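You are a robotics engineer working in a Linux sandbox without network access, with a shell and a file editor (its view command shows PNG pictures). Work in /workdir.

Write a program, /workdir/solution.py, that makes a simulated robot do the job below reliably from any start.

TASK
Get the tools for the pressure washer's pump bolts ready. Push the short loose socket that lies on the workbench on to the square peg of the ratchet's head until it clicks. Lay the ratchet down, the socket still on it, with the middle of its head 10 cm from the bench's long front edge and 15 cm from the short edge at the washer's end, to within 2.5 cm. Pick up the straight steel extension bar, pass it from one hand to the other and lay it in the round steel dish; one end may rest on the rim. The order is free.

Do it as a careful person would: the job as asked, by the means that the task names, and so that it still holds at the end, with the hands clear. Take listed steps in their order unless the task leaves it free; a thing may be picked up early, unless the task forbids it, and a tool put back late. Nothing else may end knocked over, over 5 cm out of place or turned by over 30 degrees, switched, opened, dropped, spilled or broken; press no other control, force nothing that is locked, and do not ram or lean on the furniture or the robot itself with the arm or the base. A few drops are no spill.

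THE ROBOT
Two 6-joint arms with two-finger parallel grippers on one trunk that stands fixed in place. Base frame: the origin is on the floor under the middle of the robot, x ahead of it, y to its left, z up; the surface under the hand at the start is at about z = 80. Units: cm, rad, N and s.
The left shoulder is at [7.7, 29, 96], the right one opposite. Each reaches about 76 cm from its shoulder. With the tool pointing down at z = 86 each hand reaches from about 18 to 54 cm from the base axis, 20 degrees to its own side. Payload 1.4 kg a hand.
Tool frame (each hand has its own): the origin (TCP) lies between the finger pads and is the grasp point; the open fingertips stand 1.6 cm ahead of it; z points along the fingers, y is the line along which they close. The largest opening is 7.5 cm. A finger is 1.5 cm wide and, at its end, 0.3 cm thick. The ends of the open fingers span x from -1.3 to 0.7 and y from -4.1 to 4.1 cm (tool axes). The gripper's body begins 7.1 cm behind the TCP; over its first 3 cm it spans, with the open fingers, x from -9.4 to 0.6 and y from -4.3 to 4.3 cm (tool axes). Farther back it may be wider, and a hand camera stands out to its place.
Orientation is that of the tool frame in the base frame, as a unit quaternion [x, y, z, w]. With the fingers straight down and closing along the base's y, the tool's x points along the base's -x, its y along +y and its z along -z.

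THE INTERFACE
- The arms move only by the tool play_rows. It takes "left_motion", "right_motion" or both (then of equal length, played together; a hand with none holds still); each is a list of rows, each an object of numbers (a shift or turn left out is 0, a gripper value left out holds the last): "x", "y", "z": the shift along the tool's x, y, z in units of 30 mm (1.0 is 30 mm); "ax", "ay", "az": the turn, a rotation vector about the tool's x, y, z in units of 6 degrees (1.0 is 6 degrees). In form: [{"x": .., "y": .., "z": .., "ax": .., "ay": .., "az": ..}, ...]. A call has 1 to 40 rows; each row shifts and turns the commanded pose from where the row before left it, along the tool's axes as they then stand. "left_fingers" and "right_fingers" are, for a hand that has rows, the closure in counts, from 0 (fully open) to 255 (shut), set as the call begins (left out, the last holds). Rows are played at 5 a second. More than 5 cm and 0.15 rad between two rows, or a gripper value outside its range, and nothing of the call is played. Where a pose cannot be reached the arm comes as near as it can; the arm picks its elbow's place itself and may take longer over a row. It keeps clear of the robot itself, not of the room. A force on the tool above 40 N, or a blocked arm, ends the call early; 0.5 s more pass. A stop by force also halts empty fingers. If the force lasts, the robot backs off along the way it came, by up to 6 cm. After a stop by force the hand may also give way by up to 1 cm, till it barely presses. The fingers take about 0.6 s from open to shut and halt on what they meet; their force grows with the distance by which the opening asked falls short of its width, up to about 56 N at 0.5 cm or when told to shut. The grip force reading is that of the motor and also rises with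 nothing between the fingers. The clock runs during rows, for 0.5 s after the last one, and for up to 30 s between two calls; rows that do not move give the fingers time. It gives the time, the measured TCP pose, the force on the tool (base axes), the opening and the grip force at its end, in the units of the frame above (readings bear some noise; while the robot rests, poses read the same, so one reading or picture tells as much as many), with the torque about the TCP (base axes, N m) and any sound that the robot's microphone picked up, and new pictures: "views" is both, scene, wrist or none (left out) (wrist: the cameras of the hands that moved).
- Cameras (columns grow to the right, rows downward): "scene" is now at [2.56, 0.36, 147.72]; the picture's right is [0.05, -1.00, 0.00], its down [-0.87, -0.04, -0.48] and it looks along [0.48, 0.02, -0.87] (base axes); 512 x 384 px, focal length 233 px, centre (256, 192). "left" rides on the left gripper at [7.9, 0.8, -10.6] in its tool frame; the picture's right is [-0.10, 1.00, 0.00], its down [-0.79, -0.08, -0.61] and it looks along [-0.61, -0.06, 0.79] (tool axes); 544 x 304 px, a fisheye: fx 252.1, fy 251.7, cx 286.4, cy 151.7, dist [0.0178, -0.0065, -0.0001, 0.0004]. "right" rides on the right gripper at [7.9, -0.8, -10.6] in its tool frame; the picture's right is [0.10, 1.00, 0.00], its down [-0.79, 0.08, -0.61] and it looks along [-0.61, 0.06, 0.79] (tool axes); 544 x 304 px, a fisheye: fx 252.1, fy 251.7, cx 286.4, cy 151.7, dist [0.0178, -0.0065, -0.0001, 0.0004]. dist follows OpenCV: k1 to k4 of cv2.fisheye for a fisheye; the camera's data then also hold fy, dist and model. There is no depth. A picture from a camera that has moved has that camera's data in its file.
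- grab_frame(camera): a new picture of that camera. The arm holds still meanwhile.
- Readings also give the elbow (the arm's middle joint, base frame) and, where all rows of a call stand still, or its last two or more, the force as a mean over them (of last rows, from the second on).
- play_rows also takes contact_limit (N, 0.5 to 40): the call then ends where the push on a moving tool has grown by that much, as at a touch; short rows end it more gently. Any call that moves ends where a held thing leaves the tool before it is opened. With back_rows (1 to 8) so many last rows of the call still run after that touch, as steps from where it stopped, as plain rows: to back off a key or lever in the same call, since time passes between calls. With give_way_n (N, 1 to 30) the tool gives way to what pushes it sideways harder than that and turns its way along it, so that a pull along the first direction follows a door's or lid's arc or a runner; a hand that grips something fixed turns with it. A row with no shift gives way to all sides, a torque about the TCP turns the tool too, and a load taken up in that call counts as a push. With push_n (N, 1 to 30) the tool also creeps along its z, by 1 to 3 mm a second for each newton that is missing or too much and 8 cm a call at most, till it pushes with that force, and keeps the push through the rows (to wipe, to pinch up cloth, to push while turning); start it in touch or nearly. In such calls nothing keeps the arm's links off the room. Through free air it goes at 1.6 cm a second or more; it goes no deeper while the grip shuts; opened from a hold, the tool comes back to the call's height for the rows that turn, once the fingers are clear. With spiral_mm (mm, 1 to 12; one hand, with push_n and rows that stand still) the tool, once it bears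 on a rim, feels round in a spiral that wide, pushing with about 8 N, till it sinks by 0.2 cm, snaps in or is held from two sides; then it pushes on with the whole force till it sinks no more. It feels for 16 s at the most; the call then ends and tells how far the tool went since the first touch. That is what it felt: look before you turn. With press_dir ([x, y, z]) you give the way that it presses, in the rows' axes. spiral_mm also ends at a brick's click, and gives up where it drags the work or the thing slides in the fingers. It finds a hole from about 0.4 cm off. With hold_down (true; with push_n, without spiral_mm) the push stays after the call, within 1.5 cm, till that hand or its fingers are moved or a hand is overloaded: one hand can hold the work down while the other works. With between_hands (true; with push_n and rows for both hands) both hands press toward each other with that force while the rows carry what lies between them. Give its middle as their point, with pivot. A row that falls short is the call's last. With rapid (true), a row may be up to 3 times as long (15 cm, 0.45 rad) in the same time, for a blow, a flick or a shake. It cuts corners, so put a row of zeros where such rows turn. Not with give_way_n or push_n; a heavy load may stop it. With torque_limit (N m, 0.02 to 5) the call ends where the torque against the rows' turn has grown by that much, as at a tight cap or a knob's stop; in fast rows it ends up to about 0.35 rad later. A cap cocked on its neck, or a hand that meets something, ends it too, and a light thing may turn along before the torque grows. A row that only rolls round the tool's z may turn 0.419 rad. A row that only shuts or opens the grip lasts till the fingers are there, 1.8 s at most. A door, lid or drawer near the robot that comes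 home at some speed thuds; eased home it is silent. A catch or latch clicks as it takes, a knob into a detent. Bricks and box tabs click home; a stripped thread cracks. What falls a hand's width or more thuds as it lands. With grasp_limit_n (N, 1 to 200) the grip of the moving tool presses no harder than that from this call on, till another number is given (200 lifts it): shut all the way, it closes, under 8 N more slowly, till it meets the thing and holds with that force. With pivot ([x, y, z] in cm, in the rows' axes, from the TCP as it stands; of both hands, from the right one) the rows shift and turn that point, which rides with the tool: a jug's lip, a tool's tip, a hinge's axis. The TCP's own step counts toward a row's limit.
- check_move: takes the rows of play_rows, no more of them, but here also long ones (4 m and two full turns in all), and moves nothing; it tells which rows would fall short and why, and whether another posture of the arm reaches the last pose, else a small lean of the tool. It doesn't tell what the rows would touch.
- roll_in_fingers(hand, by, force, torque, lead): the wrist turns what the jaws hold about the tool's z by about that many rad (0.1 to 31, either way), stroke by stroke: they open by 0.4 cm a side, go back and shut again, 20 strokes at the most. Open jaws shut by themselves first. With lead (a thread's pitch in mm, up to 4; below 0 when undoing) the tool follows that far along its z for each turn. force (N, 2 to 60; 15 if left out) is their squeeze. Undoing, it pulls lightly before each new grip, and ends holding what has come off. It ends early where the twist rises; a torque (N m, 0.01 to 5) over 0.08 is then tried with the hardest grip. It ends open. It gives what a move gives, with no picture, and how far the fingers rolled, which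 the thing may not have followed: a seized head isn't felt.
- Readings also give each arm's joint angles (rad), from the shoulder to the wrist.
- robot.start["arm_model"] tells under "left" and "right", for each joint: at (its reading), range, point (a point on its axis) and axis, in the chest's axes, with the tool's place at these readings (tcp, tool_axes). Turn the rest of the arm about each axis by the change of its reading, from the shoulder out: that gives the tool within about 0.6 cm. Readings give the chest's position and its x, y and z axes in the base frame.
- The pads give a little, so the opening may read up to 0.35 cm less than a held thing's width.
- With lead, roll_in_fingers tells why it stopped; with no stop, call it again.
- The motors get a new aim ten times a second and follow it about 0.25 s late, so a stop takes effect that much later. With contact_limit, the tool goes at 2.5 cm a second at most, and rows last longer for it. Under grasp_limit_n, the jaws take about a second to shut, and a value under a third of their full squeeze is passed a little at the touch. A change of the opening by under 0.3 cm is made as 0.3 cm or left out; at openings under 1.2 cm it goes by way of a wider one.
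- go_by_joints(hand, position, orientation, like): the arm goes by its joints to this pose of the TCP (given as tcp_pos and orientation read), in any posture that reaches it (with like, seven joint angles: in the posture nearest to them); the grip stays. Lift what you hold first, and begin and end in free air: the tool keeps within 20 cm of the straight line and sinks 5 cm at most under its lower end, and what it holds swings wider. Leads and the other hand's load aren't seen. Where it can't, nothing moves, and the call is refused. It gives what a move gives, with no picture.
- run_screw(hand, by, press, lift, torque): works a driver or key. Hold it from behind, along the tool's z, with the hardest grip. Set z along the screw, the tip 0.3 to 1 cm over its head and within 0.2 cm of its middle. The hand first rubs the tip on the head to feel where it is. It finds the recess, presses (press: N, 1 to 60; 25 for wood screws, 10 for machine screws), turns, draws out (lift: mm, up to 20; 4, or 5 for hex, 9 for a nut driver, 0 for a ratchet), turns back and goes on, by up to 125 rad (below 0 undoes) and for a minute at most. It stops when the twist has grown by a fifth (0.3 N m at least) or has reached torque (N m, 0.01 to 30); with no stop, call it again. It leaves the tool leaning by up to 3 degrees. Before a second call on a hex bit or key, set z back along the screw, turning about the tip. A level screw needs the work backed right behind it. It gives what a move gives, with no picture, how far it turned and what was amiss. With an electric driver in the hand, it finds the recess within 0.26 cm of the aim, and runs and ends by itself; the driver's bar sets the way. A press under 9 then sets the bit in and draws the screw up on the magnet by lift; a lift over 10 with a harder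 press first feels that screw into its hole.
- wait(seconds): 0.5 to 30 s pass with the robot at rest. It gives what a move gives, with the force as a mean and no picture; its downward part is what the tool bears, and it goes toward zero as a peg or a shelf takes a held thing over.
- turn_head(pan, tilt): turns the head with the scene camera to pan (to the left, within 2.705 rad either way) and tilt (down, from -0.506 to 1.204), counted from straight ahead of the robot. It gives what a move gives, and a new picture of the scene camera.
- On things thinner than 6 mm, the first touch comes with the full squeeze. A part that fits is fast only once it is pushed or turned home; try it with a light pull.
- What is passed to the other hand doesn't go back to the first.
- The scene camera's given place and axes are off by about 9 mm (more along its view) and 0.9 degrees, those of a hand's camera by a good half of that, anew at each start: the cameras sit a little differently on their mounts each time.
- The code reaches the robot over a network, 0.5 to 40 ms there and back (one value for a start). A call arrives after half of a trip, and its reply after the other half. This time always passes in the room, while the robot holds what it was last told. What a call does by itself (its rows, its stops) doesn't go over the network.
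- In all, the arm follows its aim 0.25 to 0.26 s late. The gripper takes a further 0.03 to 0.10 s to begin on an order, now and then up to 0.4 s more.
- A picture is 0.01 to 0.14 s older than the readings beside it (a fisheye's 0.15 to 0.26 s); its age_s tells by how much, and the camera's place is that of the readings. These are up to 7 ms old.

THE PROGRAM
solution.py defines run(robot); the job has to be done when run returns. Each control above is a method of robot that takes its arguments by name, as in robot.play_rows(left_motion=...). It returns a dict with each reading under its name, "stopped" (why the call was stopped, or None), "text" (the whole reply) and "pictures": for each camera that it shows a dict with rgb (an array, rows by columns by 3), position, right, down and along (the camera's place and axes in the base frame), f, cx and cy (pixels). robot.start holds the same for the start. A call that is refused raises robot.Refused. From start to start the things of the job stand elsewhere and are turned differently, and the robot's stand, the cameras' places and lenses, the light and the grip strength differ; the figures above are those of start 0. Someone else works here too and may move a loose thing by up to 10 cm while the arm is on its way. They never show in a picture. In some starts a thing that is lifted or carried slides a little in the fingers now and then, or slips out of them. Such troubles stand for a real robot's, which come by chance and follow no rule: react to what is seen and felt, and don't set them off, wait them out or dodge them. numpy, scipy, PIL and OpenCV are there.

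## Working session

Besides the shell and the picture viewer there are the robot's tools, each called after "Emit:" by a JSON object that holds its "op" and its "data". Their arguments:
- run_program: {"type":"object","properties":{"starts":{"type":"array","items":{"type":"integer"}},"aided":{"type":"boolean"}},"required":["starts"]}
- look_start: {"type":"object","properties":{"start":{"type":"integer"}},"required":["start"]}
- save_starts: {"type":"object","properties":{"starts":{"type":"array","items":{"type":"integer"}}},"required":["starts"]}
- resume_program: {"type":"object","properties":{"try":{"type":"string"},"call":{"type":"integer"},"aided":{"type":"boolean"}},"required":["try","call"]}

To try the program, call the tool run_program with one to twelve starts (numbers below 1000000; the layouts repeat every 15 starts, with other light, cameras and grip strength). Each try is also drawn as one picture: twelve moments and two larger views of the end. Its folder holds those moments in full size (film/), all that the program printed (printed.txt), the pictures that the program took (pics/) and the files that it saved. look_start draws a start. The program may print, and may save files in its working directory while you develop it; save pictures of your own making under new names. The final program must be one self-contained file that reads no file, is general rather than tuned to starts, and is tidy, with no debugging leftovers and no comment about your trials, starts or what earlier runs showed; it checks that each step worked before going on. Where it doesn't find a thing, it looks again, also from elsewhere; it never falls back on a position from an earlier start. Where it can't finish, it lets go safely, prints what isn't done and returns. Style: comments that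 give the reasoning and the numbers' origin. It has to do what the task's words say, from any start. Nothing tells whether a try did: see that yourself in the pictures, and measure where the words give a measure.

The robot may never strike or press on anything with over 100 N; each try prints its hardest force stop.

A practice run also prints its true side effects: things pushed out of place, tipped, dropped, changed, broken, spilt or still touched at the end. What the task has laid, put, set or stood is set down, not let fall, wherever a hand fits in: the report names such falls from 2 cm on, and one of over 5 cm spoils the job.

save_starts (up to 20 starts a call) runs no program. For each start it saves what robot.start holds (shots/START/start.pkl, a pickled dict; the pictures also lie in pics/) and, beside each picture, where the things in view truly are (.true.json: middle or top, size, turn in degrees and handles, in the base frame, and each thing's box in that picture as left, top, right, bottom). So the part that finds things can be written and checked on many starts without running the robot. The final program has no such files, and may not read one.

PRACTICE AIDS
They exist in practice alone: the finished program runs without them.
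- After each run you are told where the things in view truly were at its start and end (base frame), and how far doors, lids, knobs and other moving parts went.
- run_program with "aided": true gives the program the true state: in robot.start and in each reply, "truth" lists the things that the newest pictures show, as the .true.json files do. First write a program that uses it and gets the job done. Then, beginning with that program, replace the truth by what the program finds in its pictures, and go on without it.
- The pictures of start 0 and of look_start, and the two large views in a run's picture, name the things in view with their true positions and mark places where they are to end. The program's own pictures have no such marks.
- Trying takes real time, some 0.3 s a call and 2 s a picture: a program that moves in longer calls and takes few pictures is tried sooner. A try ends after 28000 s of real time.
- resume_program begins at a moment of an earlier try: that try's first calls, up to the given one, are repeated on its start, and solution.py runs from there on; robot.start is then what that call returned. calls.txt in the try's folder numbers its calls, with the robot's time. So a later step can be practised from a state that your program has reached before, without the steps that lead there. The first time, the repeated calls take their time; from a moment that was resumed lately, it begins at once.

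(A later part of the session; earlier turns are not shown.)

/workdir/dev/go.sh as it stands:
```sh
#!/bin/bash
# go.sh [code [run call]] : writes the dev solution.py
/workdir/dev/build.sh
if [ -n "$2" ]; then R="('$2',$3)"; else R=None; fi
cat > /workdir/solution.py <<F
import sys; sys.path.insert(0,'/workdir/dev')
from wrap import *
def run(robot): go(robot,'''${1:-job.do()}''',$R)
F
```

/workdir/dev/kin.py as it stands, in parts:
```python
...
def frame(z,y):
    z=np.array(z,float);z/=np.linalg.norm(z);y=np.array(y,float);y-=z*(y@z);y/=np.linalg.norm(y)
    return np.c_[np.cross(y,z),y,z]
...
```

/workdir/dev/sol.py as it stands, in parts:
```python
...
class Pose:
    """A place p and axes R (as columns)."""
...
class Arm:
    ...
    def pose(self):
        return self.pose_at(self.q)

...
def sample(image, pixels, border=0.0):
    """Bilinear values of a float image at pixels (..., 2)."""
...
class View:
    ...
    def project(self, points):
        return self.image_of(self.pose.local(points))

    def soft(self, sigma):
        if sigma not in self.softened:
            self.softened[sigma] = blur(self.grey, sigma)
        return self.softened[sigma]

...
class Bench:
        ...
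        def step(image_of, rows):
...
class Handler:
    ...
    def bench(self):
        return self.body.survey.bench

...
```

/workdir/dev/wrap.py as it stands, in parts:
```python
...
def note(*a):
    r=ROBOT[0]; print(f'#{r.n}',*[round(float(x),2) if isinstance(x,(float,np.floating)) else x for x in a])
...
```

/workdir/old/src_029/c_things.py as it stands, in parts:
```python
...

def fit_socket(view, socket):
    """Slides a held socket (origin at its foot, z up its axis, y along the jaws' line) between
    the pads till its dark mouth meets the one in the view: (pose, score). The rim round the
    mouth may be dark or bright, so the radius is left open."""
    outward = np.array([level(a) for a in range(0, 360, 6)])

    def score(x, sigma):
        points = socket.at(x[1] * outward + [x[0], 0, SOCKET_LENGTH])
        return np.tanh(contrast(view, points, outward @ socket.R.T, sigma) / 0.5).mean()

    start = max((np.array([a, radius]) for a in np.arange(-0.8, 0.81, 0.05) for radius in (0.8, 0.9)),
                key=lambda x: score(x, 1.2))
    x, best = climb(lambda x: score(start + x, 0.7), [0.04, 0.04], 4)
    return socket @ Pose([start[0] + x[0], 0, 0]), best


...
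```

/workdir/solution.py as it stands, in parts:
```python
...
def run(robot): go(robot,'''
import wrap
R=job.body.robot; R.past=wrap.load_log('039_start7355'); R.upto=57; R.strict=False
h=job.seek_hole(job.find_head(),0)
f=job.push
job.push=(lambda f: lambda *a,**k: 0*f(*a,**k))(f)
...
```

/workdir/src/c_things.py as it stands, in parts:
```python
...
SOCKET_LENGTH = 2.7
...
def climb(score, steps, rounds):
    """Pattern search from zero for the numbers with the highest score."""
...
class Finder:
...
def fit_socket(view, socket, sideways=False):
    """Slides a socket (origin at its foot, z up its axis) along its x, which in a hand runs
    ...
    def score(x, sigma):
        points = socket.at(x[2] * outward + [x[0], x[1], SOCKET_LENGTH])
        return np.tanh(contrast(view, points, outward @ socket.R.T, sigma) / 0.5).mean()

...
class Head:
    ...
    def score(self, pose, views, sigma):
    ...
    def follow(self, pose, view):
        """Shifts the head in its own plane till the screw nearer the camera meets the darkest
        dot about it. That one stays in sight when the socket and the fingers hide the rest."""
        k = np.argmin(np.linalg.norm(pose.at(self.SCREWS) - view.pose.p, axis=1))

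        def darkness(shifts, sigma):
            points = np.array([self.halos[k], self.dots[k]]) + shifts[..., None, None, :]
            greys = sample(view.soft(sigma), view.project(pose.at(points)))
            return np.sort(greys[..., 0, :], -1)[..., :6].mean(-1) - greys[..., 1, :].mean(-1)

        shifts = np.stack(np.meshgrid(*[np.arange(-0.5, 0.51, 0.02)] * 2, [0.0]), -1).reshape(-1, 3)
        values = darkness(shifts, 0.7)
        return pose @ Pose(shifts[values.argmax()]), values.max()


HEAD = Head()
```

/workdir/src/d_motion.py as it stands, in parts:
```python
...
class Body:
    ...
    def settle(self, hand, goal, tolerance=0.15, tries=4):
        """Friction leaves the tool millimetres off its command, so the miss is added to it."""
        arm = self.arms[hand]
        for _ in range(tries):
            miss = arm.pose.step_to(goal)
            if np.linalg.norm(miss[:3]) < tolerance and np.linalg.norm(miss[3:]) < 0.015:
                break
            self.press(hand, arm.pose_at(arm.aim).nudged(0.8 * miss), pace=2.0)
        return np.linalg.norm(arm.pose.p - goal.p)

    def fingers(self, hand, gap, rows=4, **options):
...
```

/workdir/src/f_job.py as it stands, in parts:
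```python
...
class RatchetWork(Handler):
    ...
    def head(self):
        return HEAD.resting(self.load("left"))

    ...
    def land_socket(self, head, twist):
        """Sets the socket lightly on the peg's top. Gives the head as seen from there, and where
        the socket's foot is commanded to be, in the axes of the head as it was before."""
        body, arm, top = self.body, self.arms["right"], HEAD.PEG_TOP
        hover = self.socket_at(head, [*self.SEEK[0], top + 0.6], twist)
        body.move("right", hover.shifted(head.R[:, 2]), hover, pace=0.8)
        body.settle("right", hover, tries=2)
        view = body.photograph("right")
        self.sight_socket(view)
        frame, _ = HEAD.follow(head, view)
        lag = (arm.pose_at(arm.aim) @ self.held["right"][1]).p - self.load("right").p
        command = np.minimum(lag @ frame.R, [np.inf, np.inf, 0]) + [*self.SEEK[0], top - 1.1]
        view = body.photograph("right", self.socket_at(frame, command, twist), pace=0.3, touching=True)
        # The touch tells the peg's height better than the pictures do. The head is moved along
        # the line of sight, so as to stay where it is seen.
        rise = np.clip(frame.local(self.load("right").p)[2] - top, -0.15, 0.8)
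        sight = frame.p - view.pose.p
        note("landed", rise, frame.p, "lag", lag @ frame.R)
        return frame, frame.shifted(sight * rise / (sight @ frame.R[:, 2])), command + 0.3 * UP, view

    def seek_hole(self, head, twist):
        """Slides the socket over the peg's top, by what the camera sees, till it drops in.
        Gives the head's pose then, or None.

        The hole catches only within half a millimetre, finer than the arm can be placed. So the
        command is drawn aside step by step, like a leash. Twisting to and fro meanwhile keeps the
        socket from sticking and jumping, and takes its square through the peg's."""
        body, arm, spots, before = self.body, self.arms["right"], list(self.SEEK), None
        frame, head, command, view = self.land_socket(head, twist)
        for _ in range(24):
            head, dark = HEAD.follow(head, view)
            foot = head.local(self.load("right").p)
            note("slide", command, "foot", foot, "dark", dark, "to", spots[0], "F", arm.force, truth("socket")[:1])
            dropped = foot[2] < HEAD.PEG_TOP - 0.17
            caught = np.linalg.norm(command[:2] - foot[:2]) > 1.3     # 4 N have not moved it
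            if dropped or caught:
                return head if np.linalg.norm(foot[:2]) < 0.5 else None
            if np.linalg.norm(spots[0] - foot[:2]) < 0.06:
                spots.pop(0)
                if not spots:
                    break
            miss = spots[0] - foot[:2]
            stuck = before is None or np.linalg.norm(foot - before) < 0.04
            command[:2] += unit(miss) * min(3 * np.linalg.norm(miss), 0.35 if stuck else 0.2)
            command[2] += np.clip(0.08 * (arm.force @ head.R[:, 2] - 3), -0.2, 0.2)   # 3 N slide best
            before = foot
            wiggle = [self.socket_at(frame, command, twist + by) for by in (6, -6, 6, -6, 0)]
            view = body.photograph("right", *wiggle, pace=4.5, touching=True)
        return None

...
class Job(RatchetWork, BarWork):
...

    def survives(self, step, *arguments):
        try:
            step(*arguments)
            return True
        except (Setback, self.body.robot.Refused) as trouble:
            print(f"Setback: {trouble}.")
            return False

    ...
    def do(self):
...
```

View /workdir/runs/039_start11999/film.png

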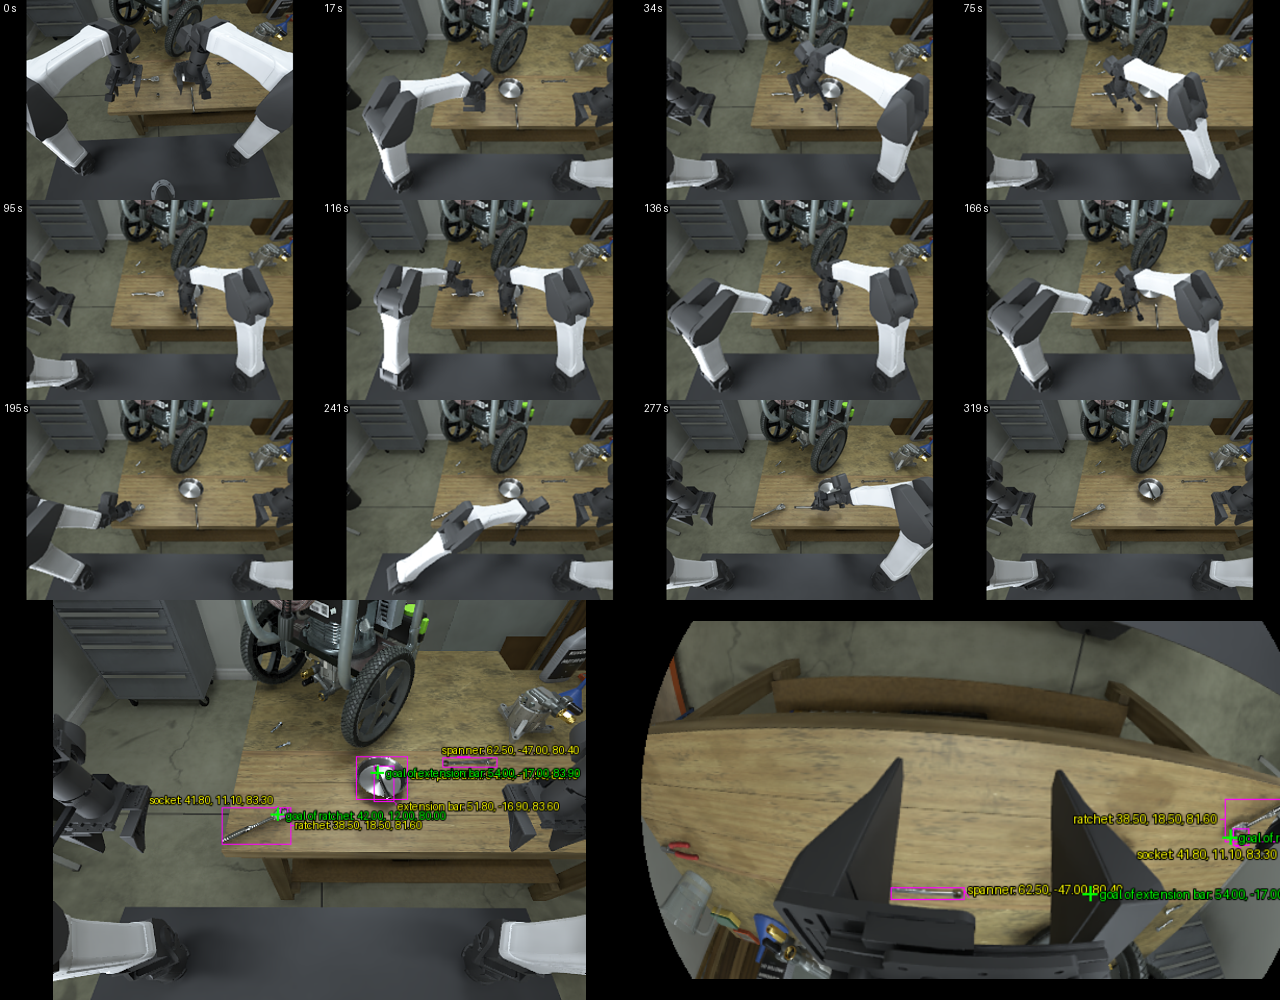

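```bash
cd /workdir; cat src/a_geometry.py src/b_survey.py
```

```text
import cv2
import numpy as np
from scipy.spatial.transform import Rotation

BENCH_Z = 80.0          # height of the bench top, from the robot's description
UP = np.array([0.0, 0.0, 1.0])
FINGERS_DOWN = np.diag([-1.0, 1.0, -1.0])
FULL_GAP = 7.5
HANDS = ("left", "right")
OTHER = {"left": "right", "right": "left"}
SIDE = {"left": 1.0, "right": -1.0}     # sign of y on each arm's own side


class Setback(Exception):
    """A step did not work out; whoever can try it another way catches this."""


# ---------------------------------------------------------------- geometry

def unit(v):
    v = np.asarray(v, float)
    return v / np.linalg.norm(v, axis=-1, keepdims=True)


def turn(vector):
    """Rotation matrix of a rotation vector (rad)."""
    angle = np.linalg.norm(vector)
    if angle < 1e-12:
        return np.eye(3)
    x, y, z = np.asarray(vector) / angle
    k = np.array([[0, -z, y], [z, 0, -x], [-y, x, 0]])
    return np.eye(3) + np.sin(angle) * k + (1 - np.cos(angle)) * k @ k


def about(axis, degrees):
    return turn(unit(axis) * np.radians(degrees))


def turn_vector(matrix):
    return Rotation.from_matrix(matrix).as_rotvec()


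def level(degrees):
    """Level unit vector, counted from the base's x toward its y."""
    return np.array([np.cos(np.radians(degrees)), np.sin(np.radians(degrees)), 0.0])


def heading(v):
    return np.degrees(np.arctan2(v[1], v[0]))


def angle_between(a, b):
    return np.degrees(np.arccos(np.clip(unit(a) @ unit(b), -1, 1)))


class Pose:
    """A place p and axes R (as columns)."""

    def __init__(self, p, R=np.eye(3)):
        self.p, self.R = np.array(p, float), np.array(R, float)

    def __matmul__(self, other):
        return Pose(self.p + self.R @ other.p, self.R @ other.R)

    def inverse(self):
        return Pose(-self.R.T @ self.p, self.R.T)

    def at(self, points):
        return self.p + np.asarray(points, float) @ self.R.T

    def local(self, points):
        return (np.asarray(points, float) - self.p) @ self.R

    def shifted(self, by):
        return Pose(self.p + by, self.R)

    def nudged(self, step):
        """Shifted by step[:3] and turned about its own place by step[3:], in base axes."""
        return Pose(self.p + step[:3], turn(step[3:]) @ self.R)

    def step_to(self, other):
        return np.r_[other.p - self.p, turn_vector(other.R @ self.R.T)]


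def axes_from(z, y):
    """Right-handed axes with this z, and y as near to the given one as can be."""
    z = unit(z)
    y = unit(y - z * (np.asarray(y) @ z))
    return np.column_stack([np.cross(y, z), y, z])


def camera_pose(picture):
    axes = np.column_stack([picture["right"], picture["down"], picture["along"]])
    return Pose(picture["position"], Rotation.from_matrix(axes).as_matrix())


# ---------------------------------------------------------------- arms

class Arm:
    """Kinematics of one arm. The links stand at the read angles plus `offsets`, and the
    camera sits `mount` away from where it is told to be; Survey estimates both."""

    JOINTS = [0, 1, 3, 4, 5, 6]     # the third of the seven readings is a dummy
    # How far friction alone keeps each joint from its command (measured in free air).
    FRICTION = np.radians([0.25, 0.75, 0.5, 0.4, 0.4, 0.45])

    def __init__(self, name, start):
        model = start["arm_model"][name]
        chest = Pose(start["chest position"], np.array(start["chest axes"]).T)
        self.name = name
        self.home = np.array(model["at"])[self.JOINTS]
        self.limits = np.array(model["range"])[self.JOINTS]
        self.points = chest.at(np.array(model["point"])[self.JOINTS])
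        self.axes = unit(np.array(model["axis"])[self.JOINTS] @ chest.R.T)
        tool_axes = Rotation.from_matrix(chest.R @ np.array(model["tool_axes"]).T).as_matrix()
        self.tool = Pose(chest.at(model["tcp"]), tool_axes)
        read = Pose(start[name + "_tcp_pos"],
                    Rotation.from_quat(start[name + "_orientation"]).as_matrix())
        self.seat = read.inverse() @ camera_pose(start["pictures"][name])
        self.offsets = np.zeros(6)
        self.mount = np.zeros(6)
        self.take(start)
        self.aim = self.q       # the commanded angles, which the rows count from

    def take(self, reply):
        self.q = np.array(reply[self.name + "_joint angles"])[self.JOINTS]
        self.gap = reply[self.name + "_finger_gap"]
        self.force = np.array(reply[self.name + "_contact_force"])

    def chain(self, q):
        """Tool pose at these angles, and a point and the direction of each joint's axis."""
        carried, points, axes = Pose(np.zeros(3)), [], []
        for point, axis, angle in zip(self.points, self.axes, q - self.home):
            points.append(carried.at(point))
            axes.append(carried.R @ axis)
            R = turn(axis * angle)
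            carried = carried @ Pose(point - R @ point, R)
        return carried @ self.tool, np.array(points), np.array(axes)

    def pose_at(self, q):
        """Where the tool truly is when these angles are read."""
        return self.chain(q + self.offsets)[0]

    @property
    def pose(self):
        return self.pose_at(self.q)

    @property
    def camera(self):
        """The camera's true pose in the tool frame."""
        return self.seat.nudged(self.mount)

    def absorb_lag(self):
        """In free air, lag beyond friction is the sag of a load. Counting the command from
        where the arm hangs makes later moves allow for it."""
        self.aim = self.q + np.clip(self.aim - self.q, -self.FRICTION, self.FRICTION)

    def solve(self, pose, seed):
        """Angles to be read when the tool truly has this pose; None if out of reach."""
        q = seed.copy()
        low, high = self.limits[:, 0] + 0.02, self.limits[:, 1] - 0.02
        weights = np.array([1, 1, 1, 20, 20, 20])   # a turn counts as over a hand's length
        for _ in range(40):
            now, points, axes = self.chain(q + self.offsets)
            miss = now.step_to(pose) * weights
            if np.linalg.norm(miss) < 0.005:
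                return q
            jac = np.vstack([np.cross(axes, now.p - points).T, axes.T]) * weights[:, None]
            step = np.linalg.solve(jac.T @ jac + 0.3 * np.eye(6), jac.T @ miss)
            q, before = np.clip(q + step / max(1, np.abs(step).max() / 0.4), low, high), q
            if np.abs(q - before).max() < 1e-5:
                break
        return None

    def ease(self, *poses):
        """How far (rad) the postures for these poses keep from the joints' ends; -1 if out of reach."""
        q, least = self.home, np.inf
        for pose in poses:
            q = self.solve(pose, q)
            if q is None:
                return -1.0
            room = np.minimum(q - self.limits[:, 0], self.limits[:, 1] - q)
            room[2] = (q[2] - 0.45) / 2     # the elbow: near straight, the arm is soft and inexact
            room[3] *= 2                    # the wrist's pitch works near its end in all downward poses
            least = min(least, room.min())
        return least


# ---------------------------------------------------------------- pictures

def blur(image, sigma):
    return cv2.GaussianBlur(image.astype(np.float32), (0, 0), sigma)


def sample(image, pixels, border=0.0):
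    """Bilinear values of a float image at pixels (..., 2)."""
    flat = np.asarray(pixels, np.float32).reshape(-1, 2)
    rows = -(-len(flat) // 1024)        # OpenCV's maps must stay under 32768 on a side
    grid = np.zeros((rows * 1024, 2), np.float32)
    grid[:len(flat)] = flat
    values = cv2.remap(image, grid.reshape(rows, 1024, 2), None, cv2.INTER_LINEAR,
                       borderValue=border)
    return values.reshape((-1,) + image.shape[2:])[:len(flat)].reshape(
        np.shape(pixels)[:-1] + image.shape[2:])


class Grid:
    """A level raster over the bench; rows run along x, columns along y."""

    def __init__(self, x0, x1, y0, y1, cell):
        self.origin, self.cell = np.array([x0, y0], float), cell
        rows, columns = np.mgrid[:round((x1 - x0) / cell), :round((y1 - y0) / cell)]
        self.points = self.place(np.stack([rows, columns], -1))
        self.shape = rows.shape

    def place(self, cells):
        xy = self.origin + self.cell * np.asarray(cells, float)
        return np.concatenate([xy, np.full(xy.shape[:-1] + (1,), BENCH_Z)], -1)

    def pixels(self, points):
        return ((np.asarray(points)[..., :2] - self.origin) / self.cell)[..., ::-1]


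# All that the hands can reach of the bench: finely for its grain, coarsely for searching.
FINE = Grid(18, 74, -48, 42, 0.1)
COARSE = Grid(14, 78, -52, 52, 0.2)


class View:
    """A picture with its lens, its given pose and the best estimate of its true pose."""

    def __init__(self, picture, arm=None):
        self.rgb, self.arm = picture["rgb"], arm
        self.focal = np.array([picture["f"], picture.get("fy", picture["f"])])
        self.centre = np.array([picture["cx"], picture["cy"]])
        self.dist = picture.get("dist")
        self.given = camera_pose(picture)
        if arm:
            self.q, self.gap = arm.q, arm.gap
        self.pose = self.expected()
        self.grey = np.log(self.rgb.astype(np.float32).mean(2) + 10)
        self.grains, self.softened = {}, {}
        self.tied = 0
        self.find_wood()

    def expected(self):
        return self.arm.pose_at(self.q) @ self.arm.camera if self.arm else self.given

    @property
    def tool(self):
        """Where the tool was, going by this picture."""
        return self.pose @ self.arm.camera.inverse()

    def bend(self, angle):
        return 1 + np.polyval(np.r_[self.dist[::-1], 0], angle * angle)

    def image_of(self, v):
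        """Pixels of points given in the camera's own axes."""
        if self.dist is None:
            return v[..., :2] / np.maximum(v[..., 2:], 1e-6) * self.focal + self.centre
        off = np.hypot(v[..., 0], v[..., 1]) + 1e-9
        angle = np.minimum(np.arctan2(off, v[..., 2]), 1.6)
        return v[..., :2] * (angle * self.bend(angle) / off)[..., None] * self.focal + self.centre

    def project(self, points):
        return self.image_of(self.pose.local(points))

    def soft(self, sigma):
        if sigma not in self.softened:
            self.softened[sigma] = blur(self.grey, sigma)
        return self.softened[sigma]

    def find_wood(self):
        """Wood is the warmest large surface. Its tint shifts with the light, so it is read from
        each picture; the floor lies 0.35 below it on this scale, steel and the fingers 0.55."""
        logs = np.log(blur(self.rgb, 0.8) + 4)
        warmth = 2 * logs[..., 0] - logs[..., 1] - logs[..., 2]
        ahead = sample(warmth, self.project(COARSE.points[100:220:3, 120:380:3]), np.nan)
        ahead = ahead[np.isfinite(ahead)]
        if len(ahead) < 50:
            ahead = warmth.ravel()
        self.tint = warmth - np.median(ahead[ahead > np.percentile(ahead, 85) - 0.25])
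        self.wood = (self.tint > -0.22) & (logs[..., 0] > np.log(35))
        # The share of each pixel that is not wood, from red less blue, scaled to be zero on any
        # grey (wood has e^0.42 times the red that grey has). It is linear, so edges stay put.
        # Steel that mirrors the bench counts as wood: only its upper faces show.
        ratio = np.median((logs[..., 0] - logs[..., 2])[self.wood]) if self.wood.any() else 0.4
        red = blur(self.rgb[..., 0] - np.exp(ratio - 0.42) * self.rgb[..., 2], 0.5)
        around = (blur(red * self.wood, 7) + 0.01 * red.max()) / (blur(self.wood, 7) + 0.02)
        self.steel = np.clip(1.25 - red / np.maximum(0.6 * around, 5), 0, 1).astype(np.float32)
        self.clear = np.ones_like(self.steel)

    def grain(self, coarse, bench):
        """The bench top as seen from straight above, band-passed to leave the grain without
        the shadows: (grain, where it is valid, the pose it was drawn with)."""
        if coarse in self.grains:
            drift = self.grains[coarse][2].step_to(self.pose)
            if np.linalg.norm(drift[:3]) + 25 * np.linalg.norm(drift[3:]) < 0.15:
                return self.grains[coarse]
        grid = COARSE if coarse else FINE
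        v = self.pose.local(grid.points).astype(np.float32)
        pixels = self.image_of(v).astype(np.float32)
        wood = cv2.morphologyEx(self.wood.astype(np.uint8), cv2.MORPH_CLOSE, np.ones((3, 3)))
        wood = cv2.erode(wood, np.ones((5, 5)), borderValue=0)
        footprint = (v * v).sum(-1) / self.focal[0] / (self.pose.p[2] - BENCH_Z)    # cm a pixel
        valid = (cv2.remap(wood, pixels, None, cv2.INTER_NEAREST) * bench.covers(grid.points, 1.2)
                 * (footprint < (2.8 * grid.cell if self.arm else 0.9))).astype(np.float32)
        smooth = blur(self.grey, 0.9 if coarse and self.arm else 0.5)
        grey = cv2.remap(smooth, pixels, None, cv2.INTER_LINEAR) * valid
        band = sum(sign * blur(grey, s) / (blur(valid, s) + 1e-3) for sign, s in ((1, 1), (-1, 4.5)))
        self.grains[coarse] = np.tanh(band * valid / 0.05), valid, self.pose
        return self.grains[coarse]


def match_patches(first, second, half, search, most):
    """Cells of `first` and the cells of `second` that show the same grain, by correlation."""
    size = 2 * half + 1
    usable = (cv2.blur(first[1], (size, size)) > 0.93) & (cv2.blur(second[1], (size, size)) > 0.6)
    cells = np.argwhere(usable[half:-half:half, half:-half:half]) * half + half
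    cells = cells[np.unique(np.linspace(0, len(cells) - 1, min(most, len(cells))).astype(int))]
    padded = cv2.copyMakeBorder(second[0], search, search, search, search, cv2.BORDER_CONSTANT)
    pairs = []
    for r, c in cells:
        score = cv2.matchTemplate(
            padded[r - half:r + half + 1 + 2 * search, c - half:c + half + 1 + 2 * search],
            first[0][r - half:r + half + 1, c - half:c + half + 1], cv2.TM_CCOEFF_NORMED)
        _, best, _, (j, i) = cv2.minMaxLoc(score)
        if best < 0.5 or not (0 < i < 2 * search and 0 < j < 2 * search):
            continue
        n = score[i - 1:i + 2, j - 1:j + 2]     # a paraboloid through the peak gives fractions
        skew = (n[0, 2] + n[2, 0] - n[0, 0] - n[2, 2]) / 4
        curve = np.array([[2 * best - n[0, 1] - n[2, 1], skew], [skew, 2 * best - n[1, 0] - n[1, 2]]])
        if np.linalg.det(curve) > 1e-7:
            part = np.linalg.solve(curve, [(n[2, 1] - n[0, 1]) / 2, (n[1, 2] - n[1, 0]) / 2])
            if np.abs(part).max() < 1:
                pairs.append([r, c, r + i - search + part[0], c + j - search + part[1]])
    pairs = np.array(pairs).reshape(-1, 4)
    if len(pairs) >= 8:
        _, agree = cv2.findHomography(pairs[:, :2].copy(), pairs[:, 2:].copy(), cv2.RANSAC, 1.5)
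        if agree is not None and agree.sum() >= max(8, 0.3 * len(pairs)):
            return pairs[agree.ravel() > 0]
    return pairs[:0]


class Bench:
    """The bench's front left corner (the washer's end) and the way its edges run."""

    def __init__(self, views):
        # Each edge is a step: in tint at the left (floor), in brightness at the front (the
        # bench's darker face and shelf). Edges lower down fall elsewhere in each view.
        def step(image_of, rows):
            total, seen = np.zeros(COARSE.shape), np.zeros(COARSE.shape)
            for view in views:
                flat = sample(image_of(view), view.project(COARSE.points), np.nan)
                wood = sample(view.wood.astype(np.float32), view.project(COARSE.points))
                kernel = np.r_[-np.ones(4), 0, np.ones(4)] / 4
                rise = cv2.filter2D(flat, -1, kernel[:, None] if rows else -kernel[None])
                inside = np.roll(wood, -4, 0) if rows else np.roll(wood, 4, 1)
                known = np.isfinite(rise) & (inside > 0.5)
                total[known] += np.clip(rise[known], -0.4, 0.4)
                seen += known
            return (total / (seen + 0.5)).astype(np.float32)

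        fronts, lefts = step(lambda v: v.grey, True), step(lambda v: v.tint, False)
        depths, widths = np.arange(15, 50, 0.1), np.arange(5, 48, 0.1)
        best = -np.inf
        for yaw in np.arange(-20, 20.1, 0.5):
            deep, wide = level(yaw), level(yaw + 90)
            lines = depths[:, None, None] * deep + np.arange(-35, 15, 0.5)[:, None] * wide
            front = sample(fronts, COARSE.pixels(lines)).mean(1)
            # The top's own edge is the hindmost of the strong steps.
            strong = np.flatnonzero((front > 0.5 * front.max()) & (front > np.roll(front, 1))
                                    & (front >= np.roll(front, -1)))
            depth = depths[strong[-1] if len(strong) else 0]
            lines = widths[:, None, None] * wide + (depth + np.arange(2, 30, 0.5))[:, None] * deep
            left = sample(lefts, COARSE.pixels(lines)).mean(1)
            if front.max() + left.max() > best:
                best = front.max() + left.max()
                self.clarity = min(front.max(), left.max())
                self.frame = Pose(depth * deep + widths[left.argmax()] * wide + BENCH_Z * UP,
                                  about(UP, yaw))

    def place(self, from_front, from_left, height=0.0):
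        return self.frame.at([from_front, -from_left, height])

    def covers(self, points, margin):
        inside = self.frame.local(points)
        return (inside[..., 0] > margin) & (inside[..., 1] < -margin)


class Survey:
    """Puts all pictures into one true frame, and so calibrates the arms.

    The readings are off by degrees, mostly through a fixed offset in each joint. Every picture
    shows the same flat, grained bench top, so matching the grain ties the cameras' poses to
    each other; the fingertips tie each camera to its tool. One least-squares fit gives the
    poses, the joints' offsets and the cameras' seats."""

    # Expected errors (cm, rad), from the robot's description: its "2 to 6 degrees" at the hand
    # come mostly from the wrist. SLACK is what offsets and seat leave unexplained in a picture.
    OFFSETS = np.radians([1.2, 0.8, 1.5, 2.5, 1.5, 2.5])
    MOUNT = np.array([0.4, 0.4, 0.4, 0.008, 0.008, 0.008])
    SCENE = np.array([0.9, 0.9, 0.9, 0.014, 0.014, 0.014])
    SLACK = np.array([0.09, 0.09, 0.09, 0.0035, 0.0035, 0.0035])
    TIP = np.array([0.52, FULL_GAP / 2 + 0.12, 1.55])   # a fingertip's corner nearest the camera

    def __init__(self, arms, scene):
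        self.arms, self.scene = list(arms.values()), scene
        self.views = [scene]
        self.ties = {}      # (view, view) -> the rays of both to the same spots, and their weight
        self.tips = []      # (view, pixels of its two fingertips)
        self.clear = {}     # arm -> pixels that its gripper leaves free: when open, when holding
        self.bench = Bench([scene])

    def tie(self, view, other, search):
        coarse = other is self.scene
        grid = COARSE if coarse else FINE
        first, second = view.grain(coarse, self.bench), other.grain(coarse, self.bench)
        pairs = match_patches(first, second, 14 if coarse else 16, round(search / grid.cell), 70)
        self.ties.pop((view, other), None)
        if len(pairs):
            # A match is good to about half a cell across the grain and a whole one along it.
            self.ties[view, other] = (first[2].local(grid.place(pairs[:, :2])),
                                      second[2].local(grid.place(pairs[:, 2:])),
                                      np.array([2.0, 1.0]) / grid.cell)
        return len(pairs)

    def tie_to_neighbours(self, view, count):
        valid = view.grain(False, self.bench)[1][::8, ::8]
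        others = [v for v in self.views[1:self.views.index(view)] if v.tied and False in v.grains]
        others.sort(key=lambda v: -(v.grains[False][1][::8, ::8] * valid).sum())
        view.tied += sum(self.tie(view, other, 0.6) for other in others[:count])

    def calibrate(self, views):
        """Takes in the first pictures, whose poses may be off by up to 5 cm on the bench."""
        self.views += views
        for arm in self.arms:
            own = [v for v in views if v.arm is arm]
            if own:
                self.tips.append((own[0], self.find_tips(own)))
                self.clear[arm] = self.find_gripper(own)
        for view in views:
            view.clear = self.clear[view.arm][0]
        for search in (5.0, 1.6):
            for view in views:
                view.tied = self.tie(view, self.scene, search)
            self.solve(6)
        for view in views:
            self.tie_to_neighbours(view, 4)
        self.solve(4)
        self.bench = Bench([v for v in self.views if v.tied or v is self.scene])

    def add(self, view):
        """Takes in a later picture. The first ones stay for good, of the rest the last few."""
        if len(self.views) > 20:
            old = self.views.pop(-7)
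            self.ties = {pair: tie for pair, tie in self.ties.items() if old not in pair}
        self.views.append(view)
        self.tie_to_neighbours(view, 3)
        if view.tied < 40:
            view.tied += self.tie(view, self.scene, 1.6)
        self.solve(3)

    def find_tips(self, views):
        """The fingers stay put in the pictures while the bright bench moves behind them."""
        red = np.percentile([v.rgb[..., 0] for v in views], 75, axis=0).astype(np.float32)
        view, found = views[0], []
        for side in (1, -1):
            tip, root = view.image_of(view.arm.seat.local(
                np.array([self.TIP, self.TIP + [-0.3, 0.6, -3.5]]) * [1, side, 1]))
            way = unit(tip - root)
            window = tip + np.stack(np.meshgrid(*[np.arange(-36, 36, 0.25)] * 2), -1)
            values, along = sample(red, window), (window - tip) @ way
            middle = (np.percentile(values[along < -15], 12) + np.median(values[along > 5])) / 2
            _, labels = cv2.connectedComponents((values < middle).astype(np.uint8))
            finger = labels == np.bincount(labels[(along < -18) & (labels > 0)], minlength=1).argmax()
            end = along[finger].max()
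            spot = window[finger & (along > end - 3)].mean(0)
            found.append(spot + way * (end - (spot - tip) @ way))
        return np.array(found)

    def find_gripper(self, views):
        """What is never lit wood, from the fingertips' row to the picture's foot, is the gripper."""
        tips = self.tips[-1][1]
        lit = [v.rgb[..., 0] > 0.55 * np.median(v.rgb[..., 0][v.wood]) for v in views]
        never = ~np.any([v.wood & bright for v, bright in zip(views, lit)], axis=0)
        rows, columns = np.indices(never.shape)
        back = rows - np.interp(columns, *tips[np.argsort(tips[:, 0])].T)
        aside = np.maximum(columns - tips[:, 0].max(), tips[:, 0].min() - columns)
        wedge = (back > -2) & (aside < 6 + back)        # the fingers flare by about 45 degrees
        corners = np.hypot(*(np.stack([columns, rows], -1) - views[0].centre).T).T > 255
        return [1 - cv2.dilate((hidden | corners).astype(np.float32), np.ones((7, 7)))
                for hidden in (wedge & never, wedge)]

    def solve(self, rounds):
        """Gauss-Newton over all views' poses and each arm's offsets and mount."""
        count = len(self.views)
        size = 6 * count + 12 * len(self.arms)
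        own = {arm: 6 * count + 12 * k + np.arange(12) for k, arm in enumerate(self.arms)}
        for _ in range(rounds):
            normal, slope = np.zeros((size, size)), np.zeros(size)

            def add(index, jac, miss):
                normal[np.ix_(index, index)] += jac.T @ jac
                slope[index] += jac.T @ miss

            for (first, second), tie in self.ties.items():
                i, j = self.views.index(first), self.views.index(second)
                add(np.r_[6 * i:6 * i + 6, 6 * j:6 * j + 6],
                    *self.tie_terms(first.pose, second.pose, *tie))
            add(np.arange(6), np.diag(1 / self.SCENE),
                self.scene.given.step_to(self.scene.pose) / self.SCENE)
            for i, view in enumerate(self.views[1:], 1):
                expected = view.expected()
                tool, points, axes = view.arm.chain(view.q + view.arm.offsets)
                by_joints = np.vstack([np.cross(axes, expected.p - points).T, axes.T])
                jac = np.hstack([np.eye(6), -by_joints, -np.kron(np.eye(2), tool.R)])
                miss = expected.step_to(view.pose) / self.SLACK
                trust = 1 / np.sqrt(1 + miss @ miss / 30) / self.SLACK      # a pressed arm bends
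                add(np.r_[6 * i:6 * i + 6, own[view.arm]], jac * trust[:, None],
                    miss * self.SLACK * trust)
            for arm in self.arms:
                spread = np.r_[self.OFFSETS, self.MOUNT]
                add(own[arm], np.diag(1 / spread), np.r_[arm.offsets, arm.mount] / spread)
            for view, pixels in self.tips:
                def miss_at(mount):
                    tips = view.arm.seat.nudged(mount).local([self.TIP, self.TIP * [1, -1, 1]])
                    return (view.image_of(tips) - pixels).ravel() / 0.5     # half a pixel
                miss = miss_at(view.arm.mount)
                jac = [(miss_at(view.arm.mount + 1e-4 * e) - miss) / 1e-4 for e in np.eye(6)]
                add(own[view.arm][6:], np.array(jac).T, miss)
            step = -np.linalg.solve(normal, slope)
            for i, view in enumerate(self.views):
                view.pose = view.pose.nudged(step[6 * i:6 * i + 6])
            for arm in self.arms:
                arm.offsets = arm.offsets + step[own[arm][:6]]
                arm.mount = arm.mount + step[own[arm][6:]]

    @staticmethod
    def tie_terms(first, second, rays_first, rays_second, weight):
        """How far apart the tied rays meet the bench, and how that changes with the two poses."""
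        spots, jacs = [], []
        for pose, rays in ((first, rays_first), (second, rays_second)):
            way = rays @ pose.R.T
            reach = way * (BENCH_Z - pose.p[2]) / way[:, 2:]
            shift = np.concatenate([np.tile(np.eye(2), (len(way), 1, 1)),
                                    -(way[:, :2] / way[:, 2:])[..., None]], -1)
            spots.append((pose.p + reach)[:, :2])
            jacs.append(np.concatenate([shift, np.cross(reach[:, None], shift)], -1))
        miss = spots[0] - spots[1]
        jac = np.concatenate([jacs[0], -jacs[1]], -1)
        # Taken relative to the cameras' height, else shrinking the whole scene would pay.
        jac[..., [2, 8]] -= (miss / (first.p[2] + second.p[2] - 2 * BENCH_Z))[..., None]
        weight = weight / np.sqrt(1 + ((miss * weight) ** 2).sum(1, keepdims=True) / 2)
        return (jac * weight[..., None]).reshape(-1, 12), (miss * weight).ravel()
```

```bash
cd /workdir; sed -n '1,/^class Head/p' src/c_things.py; sed -n '/^HEAD = Head()/,$p' src/c_things.py
```

```text
# ---------------------------------------------------------------- finding things

class Shape:
    """A thing's outline from above: half widths along its x axis (cm), seen at `height`.
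    `top` is its greatest height, `width` what the fingers meet, and `least` the score under
    which a match is not believed. A thing's frame has its origin on the bench."""

    def __init__(self, name, profile, height, top, width, least):
        self.name, self.height, self.top, self.width, self.least = name, height, top, width, least
        along, half = np.array(profile, float).T
        self.turns = along.max() > 2 * half.max()
        outline = np.r_[np.c_[along, half], np.c_[along, -half][::-1]].astype(np.float32)
        self.hull = np.array([(x, y, z) for x, y in outline for z in (0, top)])
        self.radius = np.linalg.norm(outline, axis=1).max() + 0.8
        step = 0.05 if self.radius < 3 else 0.1
        spots = np.stack(np.meshgrid(*[np.arange(-self.radius, self.radius, step)] * 2), -1)
        spots = spots.reshape(-1, 2)
        spots = spots[np.abs(spots[:, 1]) < half.max() + 0.7]
        depth = np.array([cv2.pointPolygonTest(outline, tuple(s), True) for s in spots])
        # Steel is expected in a band inside the outline, and wood in a band outside it.
        inner, outer = (depth > 0) & (depth < 0.9), (depth < 0) & (depth > -0.6)
        self.spots = np.c_[spots, np.zeros(len(spots))][inner | outer]
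        self.weights = (inner / inner.sum() - outer / outer.sum())[inner | outer]
        self.filling = np.c_[spots, np.zeros(len(spots))][depth > 0][::23]

    def kernel(self, yaw, cell):
        middle = int(self.radius / cell) + 1
        cells = np.round(self.spots @ about(UP, yaw).T / cell).astype(int) + middle
        kernel = np.zeros((2 * middle + 1, 2 * middle + 1), np.float32)
        np.add.at(kernel, (cells[:, 0], cells[:, 1]), self.weights)
        return kernel


def disc(radius):
    return [(-radius * np.cos(a), radius * np.sin(a)) for a in np.linspace(0, np.pi, 25)]


# Sizes are those of 3/8 inch drive tools, as measured in calibrated pictures; the outlines are
# a little narrower, as the flanks mirror the wood. The ratchet's x runs from the middle of its
# neck toward the head, the bar's from its middle toward the thick end.
SOCKET_LENGTH = 2.7
NECK_TO_PEG, NECK_HEIGHT = 7.08, 1.2
BAR_LENGTH, BAR_AXIS = 15.0, 0.7
DISH_RADIUS, DISH_FLOOR, DISH_HEIGHT = 7.35, 1.2, 4.2
BAR_TIP_IN_DISH = 5.3   # from the dish's middle: a centimetre short of its wall
SOCKET = Shape("socket", disc(0.88), SOCKET_LENGTH, SOCKET_LENGTH, width=1.86, least=0.62)
DISH = Shape("dish", disc(DISH_RADIUS), DISH_HEIGHT, DISH_HEIGHT, width=None, least=0.42)
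RATCHET = Shape("ratchet", [(-10.9, 0.55), (-8, 0.8), (-3.3, 0.8), (-2.2, 0.5), (3.7, 0.5),
                            (5.2, 1.5), (7.9, 1.5), (8.7, 0.9)], 1.45, 3.3, width=1.15, least=0.52)
BAR = Shape("extension bar", [(-7.5, 0.5), (4, 0.5), (5.2, 0.7), (7.5, 0.7)], 0.95, 1.7,
            width=1.25, least=0.5)


def climb(score, steps, rounds):
    """Pattern search from zero for the numbers with the highest score."""
    x, steps = np.zeros(len(steps)), np.array(steps, float)
    best = score(x)
    for _ in range(rounds):
        for _ in range(12):
            before = best
            for move in np.diag(steps)[steps > 0]:
                for trial in (x + move, x - move):
                    value = score(trial)
                    if value > best:
                        x, best = trial, value
                        break
            if best == before:
                break
        steps /= 2
    return x, best


class Finder:
    """Looks for steel shapes on the wood, in views from which other things are blanked.
    Each of the `hulls` is a set of points that span such a thing."""

    def __init__(self, views, bench, hulls):
        self.views, self.bench, self.masks = views, bench, []
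        for view in views:
            mask = view.clear.copy()
            for hull in hulls:
                ahead = hull[view.pose.local(hull)[:, 2] > 0]
                if len(ahead) >= 3:
                    pixels = view.project(ahead).round().astype(np.int32)
                    cv2.fillConvexPoly(mask, cv2.convexHull(pixels), 0)
            self.masks.append(mask)

    def steel_at(self, points):
        """From +0.5 where the views show steel at these points to -0.5 for wood, 0 where nothing
        is known; and how well each point is seen. Near views count for more."""
        total = weight = seen = 0.0
        for view, mask in zip(self.views, self.masks):
            pixels = view.project(points)
            clear = sample(mask, pixels)
            share = clear / (((points - view.pose.p) ** 2).sum(-1) / 400) ** 2
            total = total + share * (sample(view.steel, pixels) - 0.5)
            weight, seen = weight + share, np.maximum(seen, clear)
        seen = (seen * self.bench.covers(points, 0.3)).astype(np.float32)
        return (total / (weight + 1e-9) * seen).astype(np.float32), seen

    def search(self, shape, allowed):
        """The best place for a shape among the allowed cells of the coarse grid: (pose, score)."""
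        steel, _ = self.steel_at(COARSE.points + shape.height * UP)
        best, pose = -np.inf, None
        for yaw in range(0, 360, 3) if shape.turns else [0]:
            score = cv2.filter2D(steel, -1, shape.kernel(yaw, COARSE.cell),
                                 borderType=cv2.BORDER_CONSTANT)
            score[~allowed] = -1
            cell = np.unravel_index(score.argmax(), score.shape)
            if score[cell] > best:
                best, pose = score[cell], Pose(COARSE.place(cell), about(UP, yaw))
        return self.refine(shape, pose)

    def refine(self, shape, pose, lengthwise=True):
        """The best place near this one, at its height: (pose, score). A perfect match scores 1,
        also if up to a quarter of it is hidden."""
        reach = shape.radius + 3
        x, y, z = pose.p
        grid = Grid(x - reach, x + reach, y - reach, y + reach, 0.07)
        steel, seen = self.steel_at(grid.points + (z - BENCH_Z + shape.height) * UP)
        steel = blur(steel, 1.0)

        def moved(by):
            return Pose(pose.at([by[0], by[1], 0]), about(UP, by[2]) @ pose.R)

        def under(image, by):
            return sample(image, grid.pixels(moved(by).at(shape.spots)))

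        by, score = climb(lambda by: under(steel, by) @ shape.weights,
                          [0.3 * lengthwise, 0.3, 2.0 * shape.turns], 5)
        return moved(by), score / max(under(seen, by) @ np.abs(shape.weights) / 2, 0.75)


def contrast(view, points, outward, sigma):
    """How much brighter the view is just outward of these points than just inward of them."""
    here = view.project(points)
    across = (0.7 + 0.5 * sigma) * unit(view.project(points + 0.05 * outward) - here)
    sides = sample(view.soft(sigma), np.array([here + across, here - across]))
    return sides[0] - sides[1]


def fit_socket(view, socket, sideways=False):
    """Slides a socket (origin at its foot, z up its axis) along its x, which in a hand runs
    between the pads, till its dark mouth meets the one in the view: (pose, score). The rim round
    the mouth may be dark or bright, so the radius is left open."""
    outward = np.array([level(a) for a in range(0, 360, 6)])

    def score(x, sigma):
        points = socket.at(x[2] * outward + [x[0], x[1], SOCKET_LENGTH])
        return np.tanh(contrast(view, points, outward @ socket.R.T, sigma) / 0.5).mean()

    offsets = np.arange(-0.8, 0.81, 0.1)
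    start = max((np.array([a, b, 0.85]) for a in offsets for b in (offsets if sideways else [0])),
                key=lambda x: score(x, 1.2))
    x, best = climb(lambda x: score(start + x, 0.7), [0.04, 0.04 * sideways, 0.04], 4)
    return socket @ Pose([*(start + x)[:2], 0]), best


def free_length(view, pivot, way):
    """How far a held bar stands out along `way`, by where a strip of steel between wood ends in
    the view; 0 if there is none. The strip may lie aside, and its start may be hidden."""
    lengths = np.arange(2.5, BAR_LENGTH, 0.2)
    asides = np.arange(-2.6, 2.7, 0.2)[:, None, None] * unit(np.cross(way, pivot - view.pose.p))
    steel = sample(view.steel, view.project(pivot + lengths[:, None] * way + asides))
    gain = np.cumsum(steel[6:-6] - np.maximum(steel[:-12], steel[12:]) - 0.4, axis=1)
    gain -= np.minimum.accumulate(gain, axis=1)
    return lengths[gain.max(0).argmax()] if gain.max() > 4 else 0.0     # 1.3 cm of clear strip


def fit_bar_end(view, pivot, end, hinge):
    """How far (degrees) a held bar has tipped about the hinge between the pads, by where its thick
    end, a round face with a dark square hole, shows in the view; and a score up to 1. The face
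    may lie a little aside, and its chamfer leaves its size open."""
    ring = np.array([level(a) for a in range(0, 360, 10)])
    flats = np.repeat(ring[::9], 5, axis=0)
    square = flats + np.tile(np.linspace(-0.8, 0.8, 5), 4)[:, None] * np.cross(UP, flats)
    length = np.linalg.norm(end - pivot)
    tips = np.arange(-0.55, 0.55, 0.07 / length)
    tries = np.array(np.meshgrid(tips, np.arange(-1.2, 1.21, 0.07), [0.85, 0.92, 1.0, 1.08])).reshape(3, -1).T

    def edges(points, outward):
        tip, aside, size = tries.T[..., None, None]
        way = np.cos(tip) * unit(end - pivot) + np.sin(tip) * unit(np.cross(hinge, end - pivot))
        points, outward = (v[:, :1] * hinge + v[:, 1:2] * np.cross(way, hinge) for v in (points, outward))
        return np.tanh(contrast(view, pivot + length * way + aside * hinge + size * points, outward, 1.0) / 0.4)

    rims = np.abs(edges(0.85 * ring, ring)).mean(-1)
    roundest = np.argsort(-rims)[:800]
    tries, rolls = tries[roundest], [about(UP, a) for a in range(0, 90, 10)]
    scores = rims[roundest] + np.max([edges(0.48 * square @ R, flats @ R).mean(-1) for R in rolls], 0)
    return np.degrees(tries[scores.argmax(), 0]), scores.max() / 2


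def bar_in_dish(view, dish):
    """How clearly (up to 1) a dark strip, a little narrower than the bar, runs from the dish's
    rim down to its floor. The empty dish shows only soft glints, which stay under 0.25."""
    shares, best = np.linspace(0.1, 0.8, 24)[:, None], 0.0
    for yaw in range(0, 360, 3):
        high = dish.at(-DISH_RADIUS * level(yaw) + (DISH_HEIGHT + BAR_AXIS) * UP)
        for aside in np.arange(-3, 3.1, 0.25):
            low = dish.at(5 * level(yaw) + aside * level(yaw + 90) + (DISH_FLOOR + BAR_AXIS) * UP)
            axis = low + shares * (high - low)
            across = unit(np.cross(high - low, view.pose.p - axis))
            outward = np.array([across, -across])
            flanks = np.tanh(contrast(view, axis + 0.58 * outward, outward, 0.7) / 0.3)
            best = max(best, (flanks * sample(view.clear, view.project(axis))).mean(1).min())
    return best


class Head:
HEAD = Head()
```

```bash
cd /workdir; cat > /tmp/ed.py <<'E'
def sub(p,a,b):
    s=open(p).read(); assert s.count(a)==1,(p,a,s.count(a)); open(p,'w').write(s.replace(a,b))
sub('src/c_things.py','''        values = darkness(shifts, 0.7)
        return pose @ Pose(shifts[values.argmax()]), values.max()
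''','''        points = np.array([self.halos[k], self.dots[k]]) + shifts[:, None, None]
        greys = sample(view.soft(0.7), view.project(pose.at(points)))
        darkness = np.sort(greys[:, 0], 1)[:, :6].mean(1) - greys[:, 1].mean(1)
        return pose @ Pose(shifts[darkness.argmax()])
''')
sub('src/c_things.py','''
        def darkness(shifts, sigma):
            points = np.array([self.halos[k], self.dots[k]]) + shifts[..., None, None, :]
            greys = sample(view.soft(sigma), view.project(pose.at(points)))
            return np.sort(greys[..., 0, :], -1)[..., :6].mean(-1) - greys[..., 1, :].mean(-1)

''','')
sub('src/f_job.py','frame, _ = HEAD.follow(head, view)','frame = HEAD.follow(head, view)')
sub('src/f_job.py','head, dark = HEAD.follow(head, view)','head = HEAD.follow(head, view)')
sub('src/f_job.py','"dark", dark, ','')
sub('src/d_motion.py','''        return np.linalg.norm(arm.pose.p - goal.p)
''','')
sub('src/c_things.py','def fit_socket(view, socket, sideways=False):','def fit_socket(view, socket):')
sub('src/c_things.py','''        points = socket.at(x[2] * outward + [x[0], x[1], SOCKET_LENGTH])''','''        slide, radius = x
        points = socket.at(radius * outward + [slide, 0, SOCKET_LENGTH])''')
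sub('src/c_things.py','''    offsets = np.arange(-0.8, 0.81, 0.1)
    start = max((np.array([a, b, 0.85]) for a in offsets for b in (offsets if sideways else [0])),
                key=lambda x: score(x, 1.2))
    x, best = climb(lambda x: score(start + x, 0.7), [0.04, 0.04 * sideways, 0.04], 4)
    return socket @ Pose([*(start + x)[:2], 0]), best
''','''    start = max((np.array([slide, 0.85]) for slide in np.arange(-0.8, 0.81, 0.1)),
                key=lambda x: score(x, 1.2))
    x, best = climb(lambda x: score(start + x, 0.7), [0.04, 0.04], 4)
    return socket @ Pose([start[0] + x[0], 0, 0]), best
''')
sub('src/f_job.py','''    def survives(self, step, *arguments):
        try:
            step(*arguments)
            return True
        except (Setback, self.body.robot.Refused) as trouble:
''','''    def survives(self, step, *arguments):
        """A ValueError comes from a fit on a picture that shows nothing of use."""
        try:
            step(*arguments)
            return True
        except (Setback, ValueError, self.body.robot.Refused) as trouble:
''')
E
python /tmp/ed.py; grep -n "settle(" src/*.py | grep "=.*settle" ; grep -n "sideways" src/*.py
cat > dev/final.py <<'E'
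"""Builds the final file from src/: strips the note(...) statements, adds the head and run()."""
import ast, glob, sys
src = ''.join(open(f).read() for f in sorted(glob.glob('/workdir/src/[a-z]_*.py')))
drop = set()
for n in ast.walk(ast.parse(src)):
    if isinstance(n, ast.Expr) and isinstance(n.value, ast.Call) and getattr(n.value.func, 'id', '') == 'note':
        drop |= set(range(n.lineno, n.end_lineno + 1))
body = ''.join(l for i, l in enumerate(src.splitlines(True), 1) if i not in drop)
out = open('/workdir/src/head.txt').read() + body + '\n\ndef run(robot):\n    Job(robot).do()\n'
tree = ast.parse(out)
open(sys.argv[1], 'w').write(out)
names = [n.id for n in ast.walk(tree) if isinstance(n, ast.Name) and isinstance(n.ctx, ast.Load)]
attrs = [n.attr for n in ast.walk(tree) if isinstance(n, ast.Attribute) and isinstance(n.ctx, ast.Load)]
assert 'note' not in names and 'truth' not in names
for n in ast.walk(tree):
    if isinstance(n, (ast.FunctionDef, ast.ClassDef)) and n.name not in names + attrs and not n.name.startswith('__'):
        print('unused def', n.name)
    if isinstance(n, ast.Attribute) and isinstance(n.ctx, ast.Store) and n.attr not in attrs:
        print('unused attr', n.attr)
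    if isinstance(n, ast.Name) and isinstance(n.ctx, ast.Store) and n.id not in names + attrs and n.id != '_':
        print('unused name', n.id)
    if isinstance(n, ast.FunctionDef):
        used = {m.id for m in ast.walk(n) if isinstance(m, ast.Name) and isinstance(m.ctx, ast.Load)}
        made = {m.id for m in ast.walk(n) if isinstance(m, ast.Name) and isinstance(m.ctx, ast.Store)}
        for v in (made | {a.arg for a in n.args.args}) - used - {'_', 'self'}:
            print('unused local', n.name, v)
print(len(out.splitlines()), 'lines; over 110:', [i for i, l in enumerate(out.splitlines(), 1) if len(l) > 110])
E
cat > src/head.txt <<'E'
"""Gets the tools for the pressure washer's pump bolts ready.

1. Both hands' cameras tour the bench. Its grain ties all pictures into one frame, which
   calibrates the soft, inexact arms and gives the bench's corner and the loose things.
2. The left hand holds the ratchet down on the bench. The right hand leads the socket over the
   peg by sight till it drops in, and pushes till the click is heard.
3. The left hand lays the ratchet in its place, and the place is measured.
4. The left hand takes the extension bar and passes it to the right, which lays it in the dish.

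Each step is checked. After a setback the hands put down what they hold, the things are sought
anew from other places, and the step is tried again. Lengths are in cm, in the base frame.
"""

E
python dev/final.py /tmp/final.py; dev/go.sh
```

```text
unused def run
unused local pass_bar right
unused name right
1813 lines; over 110: [755, 1437, 1668, 1690, 1733]
```

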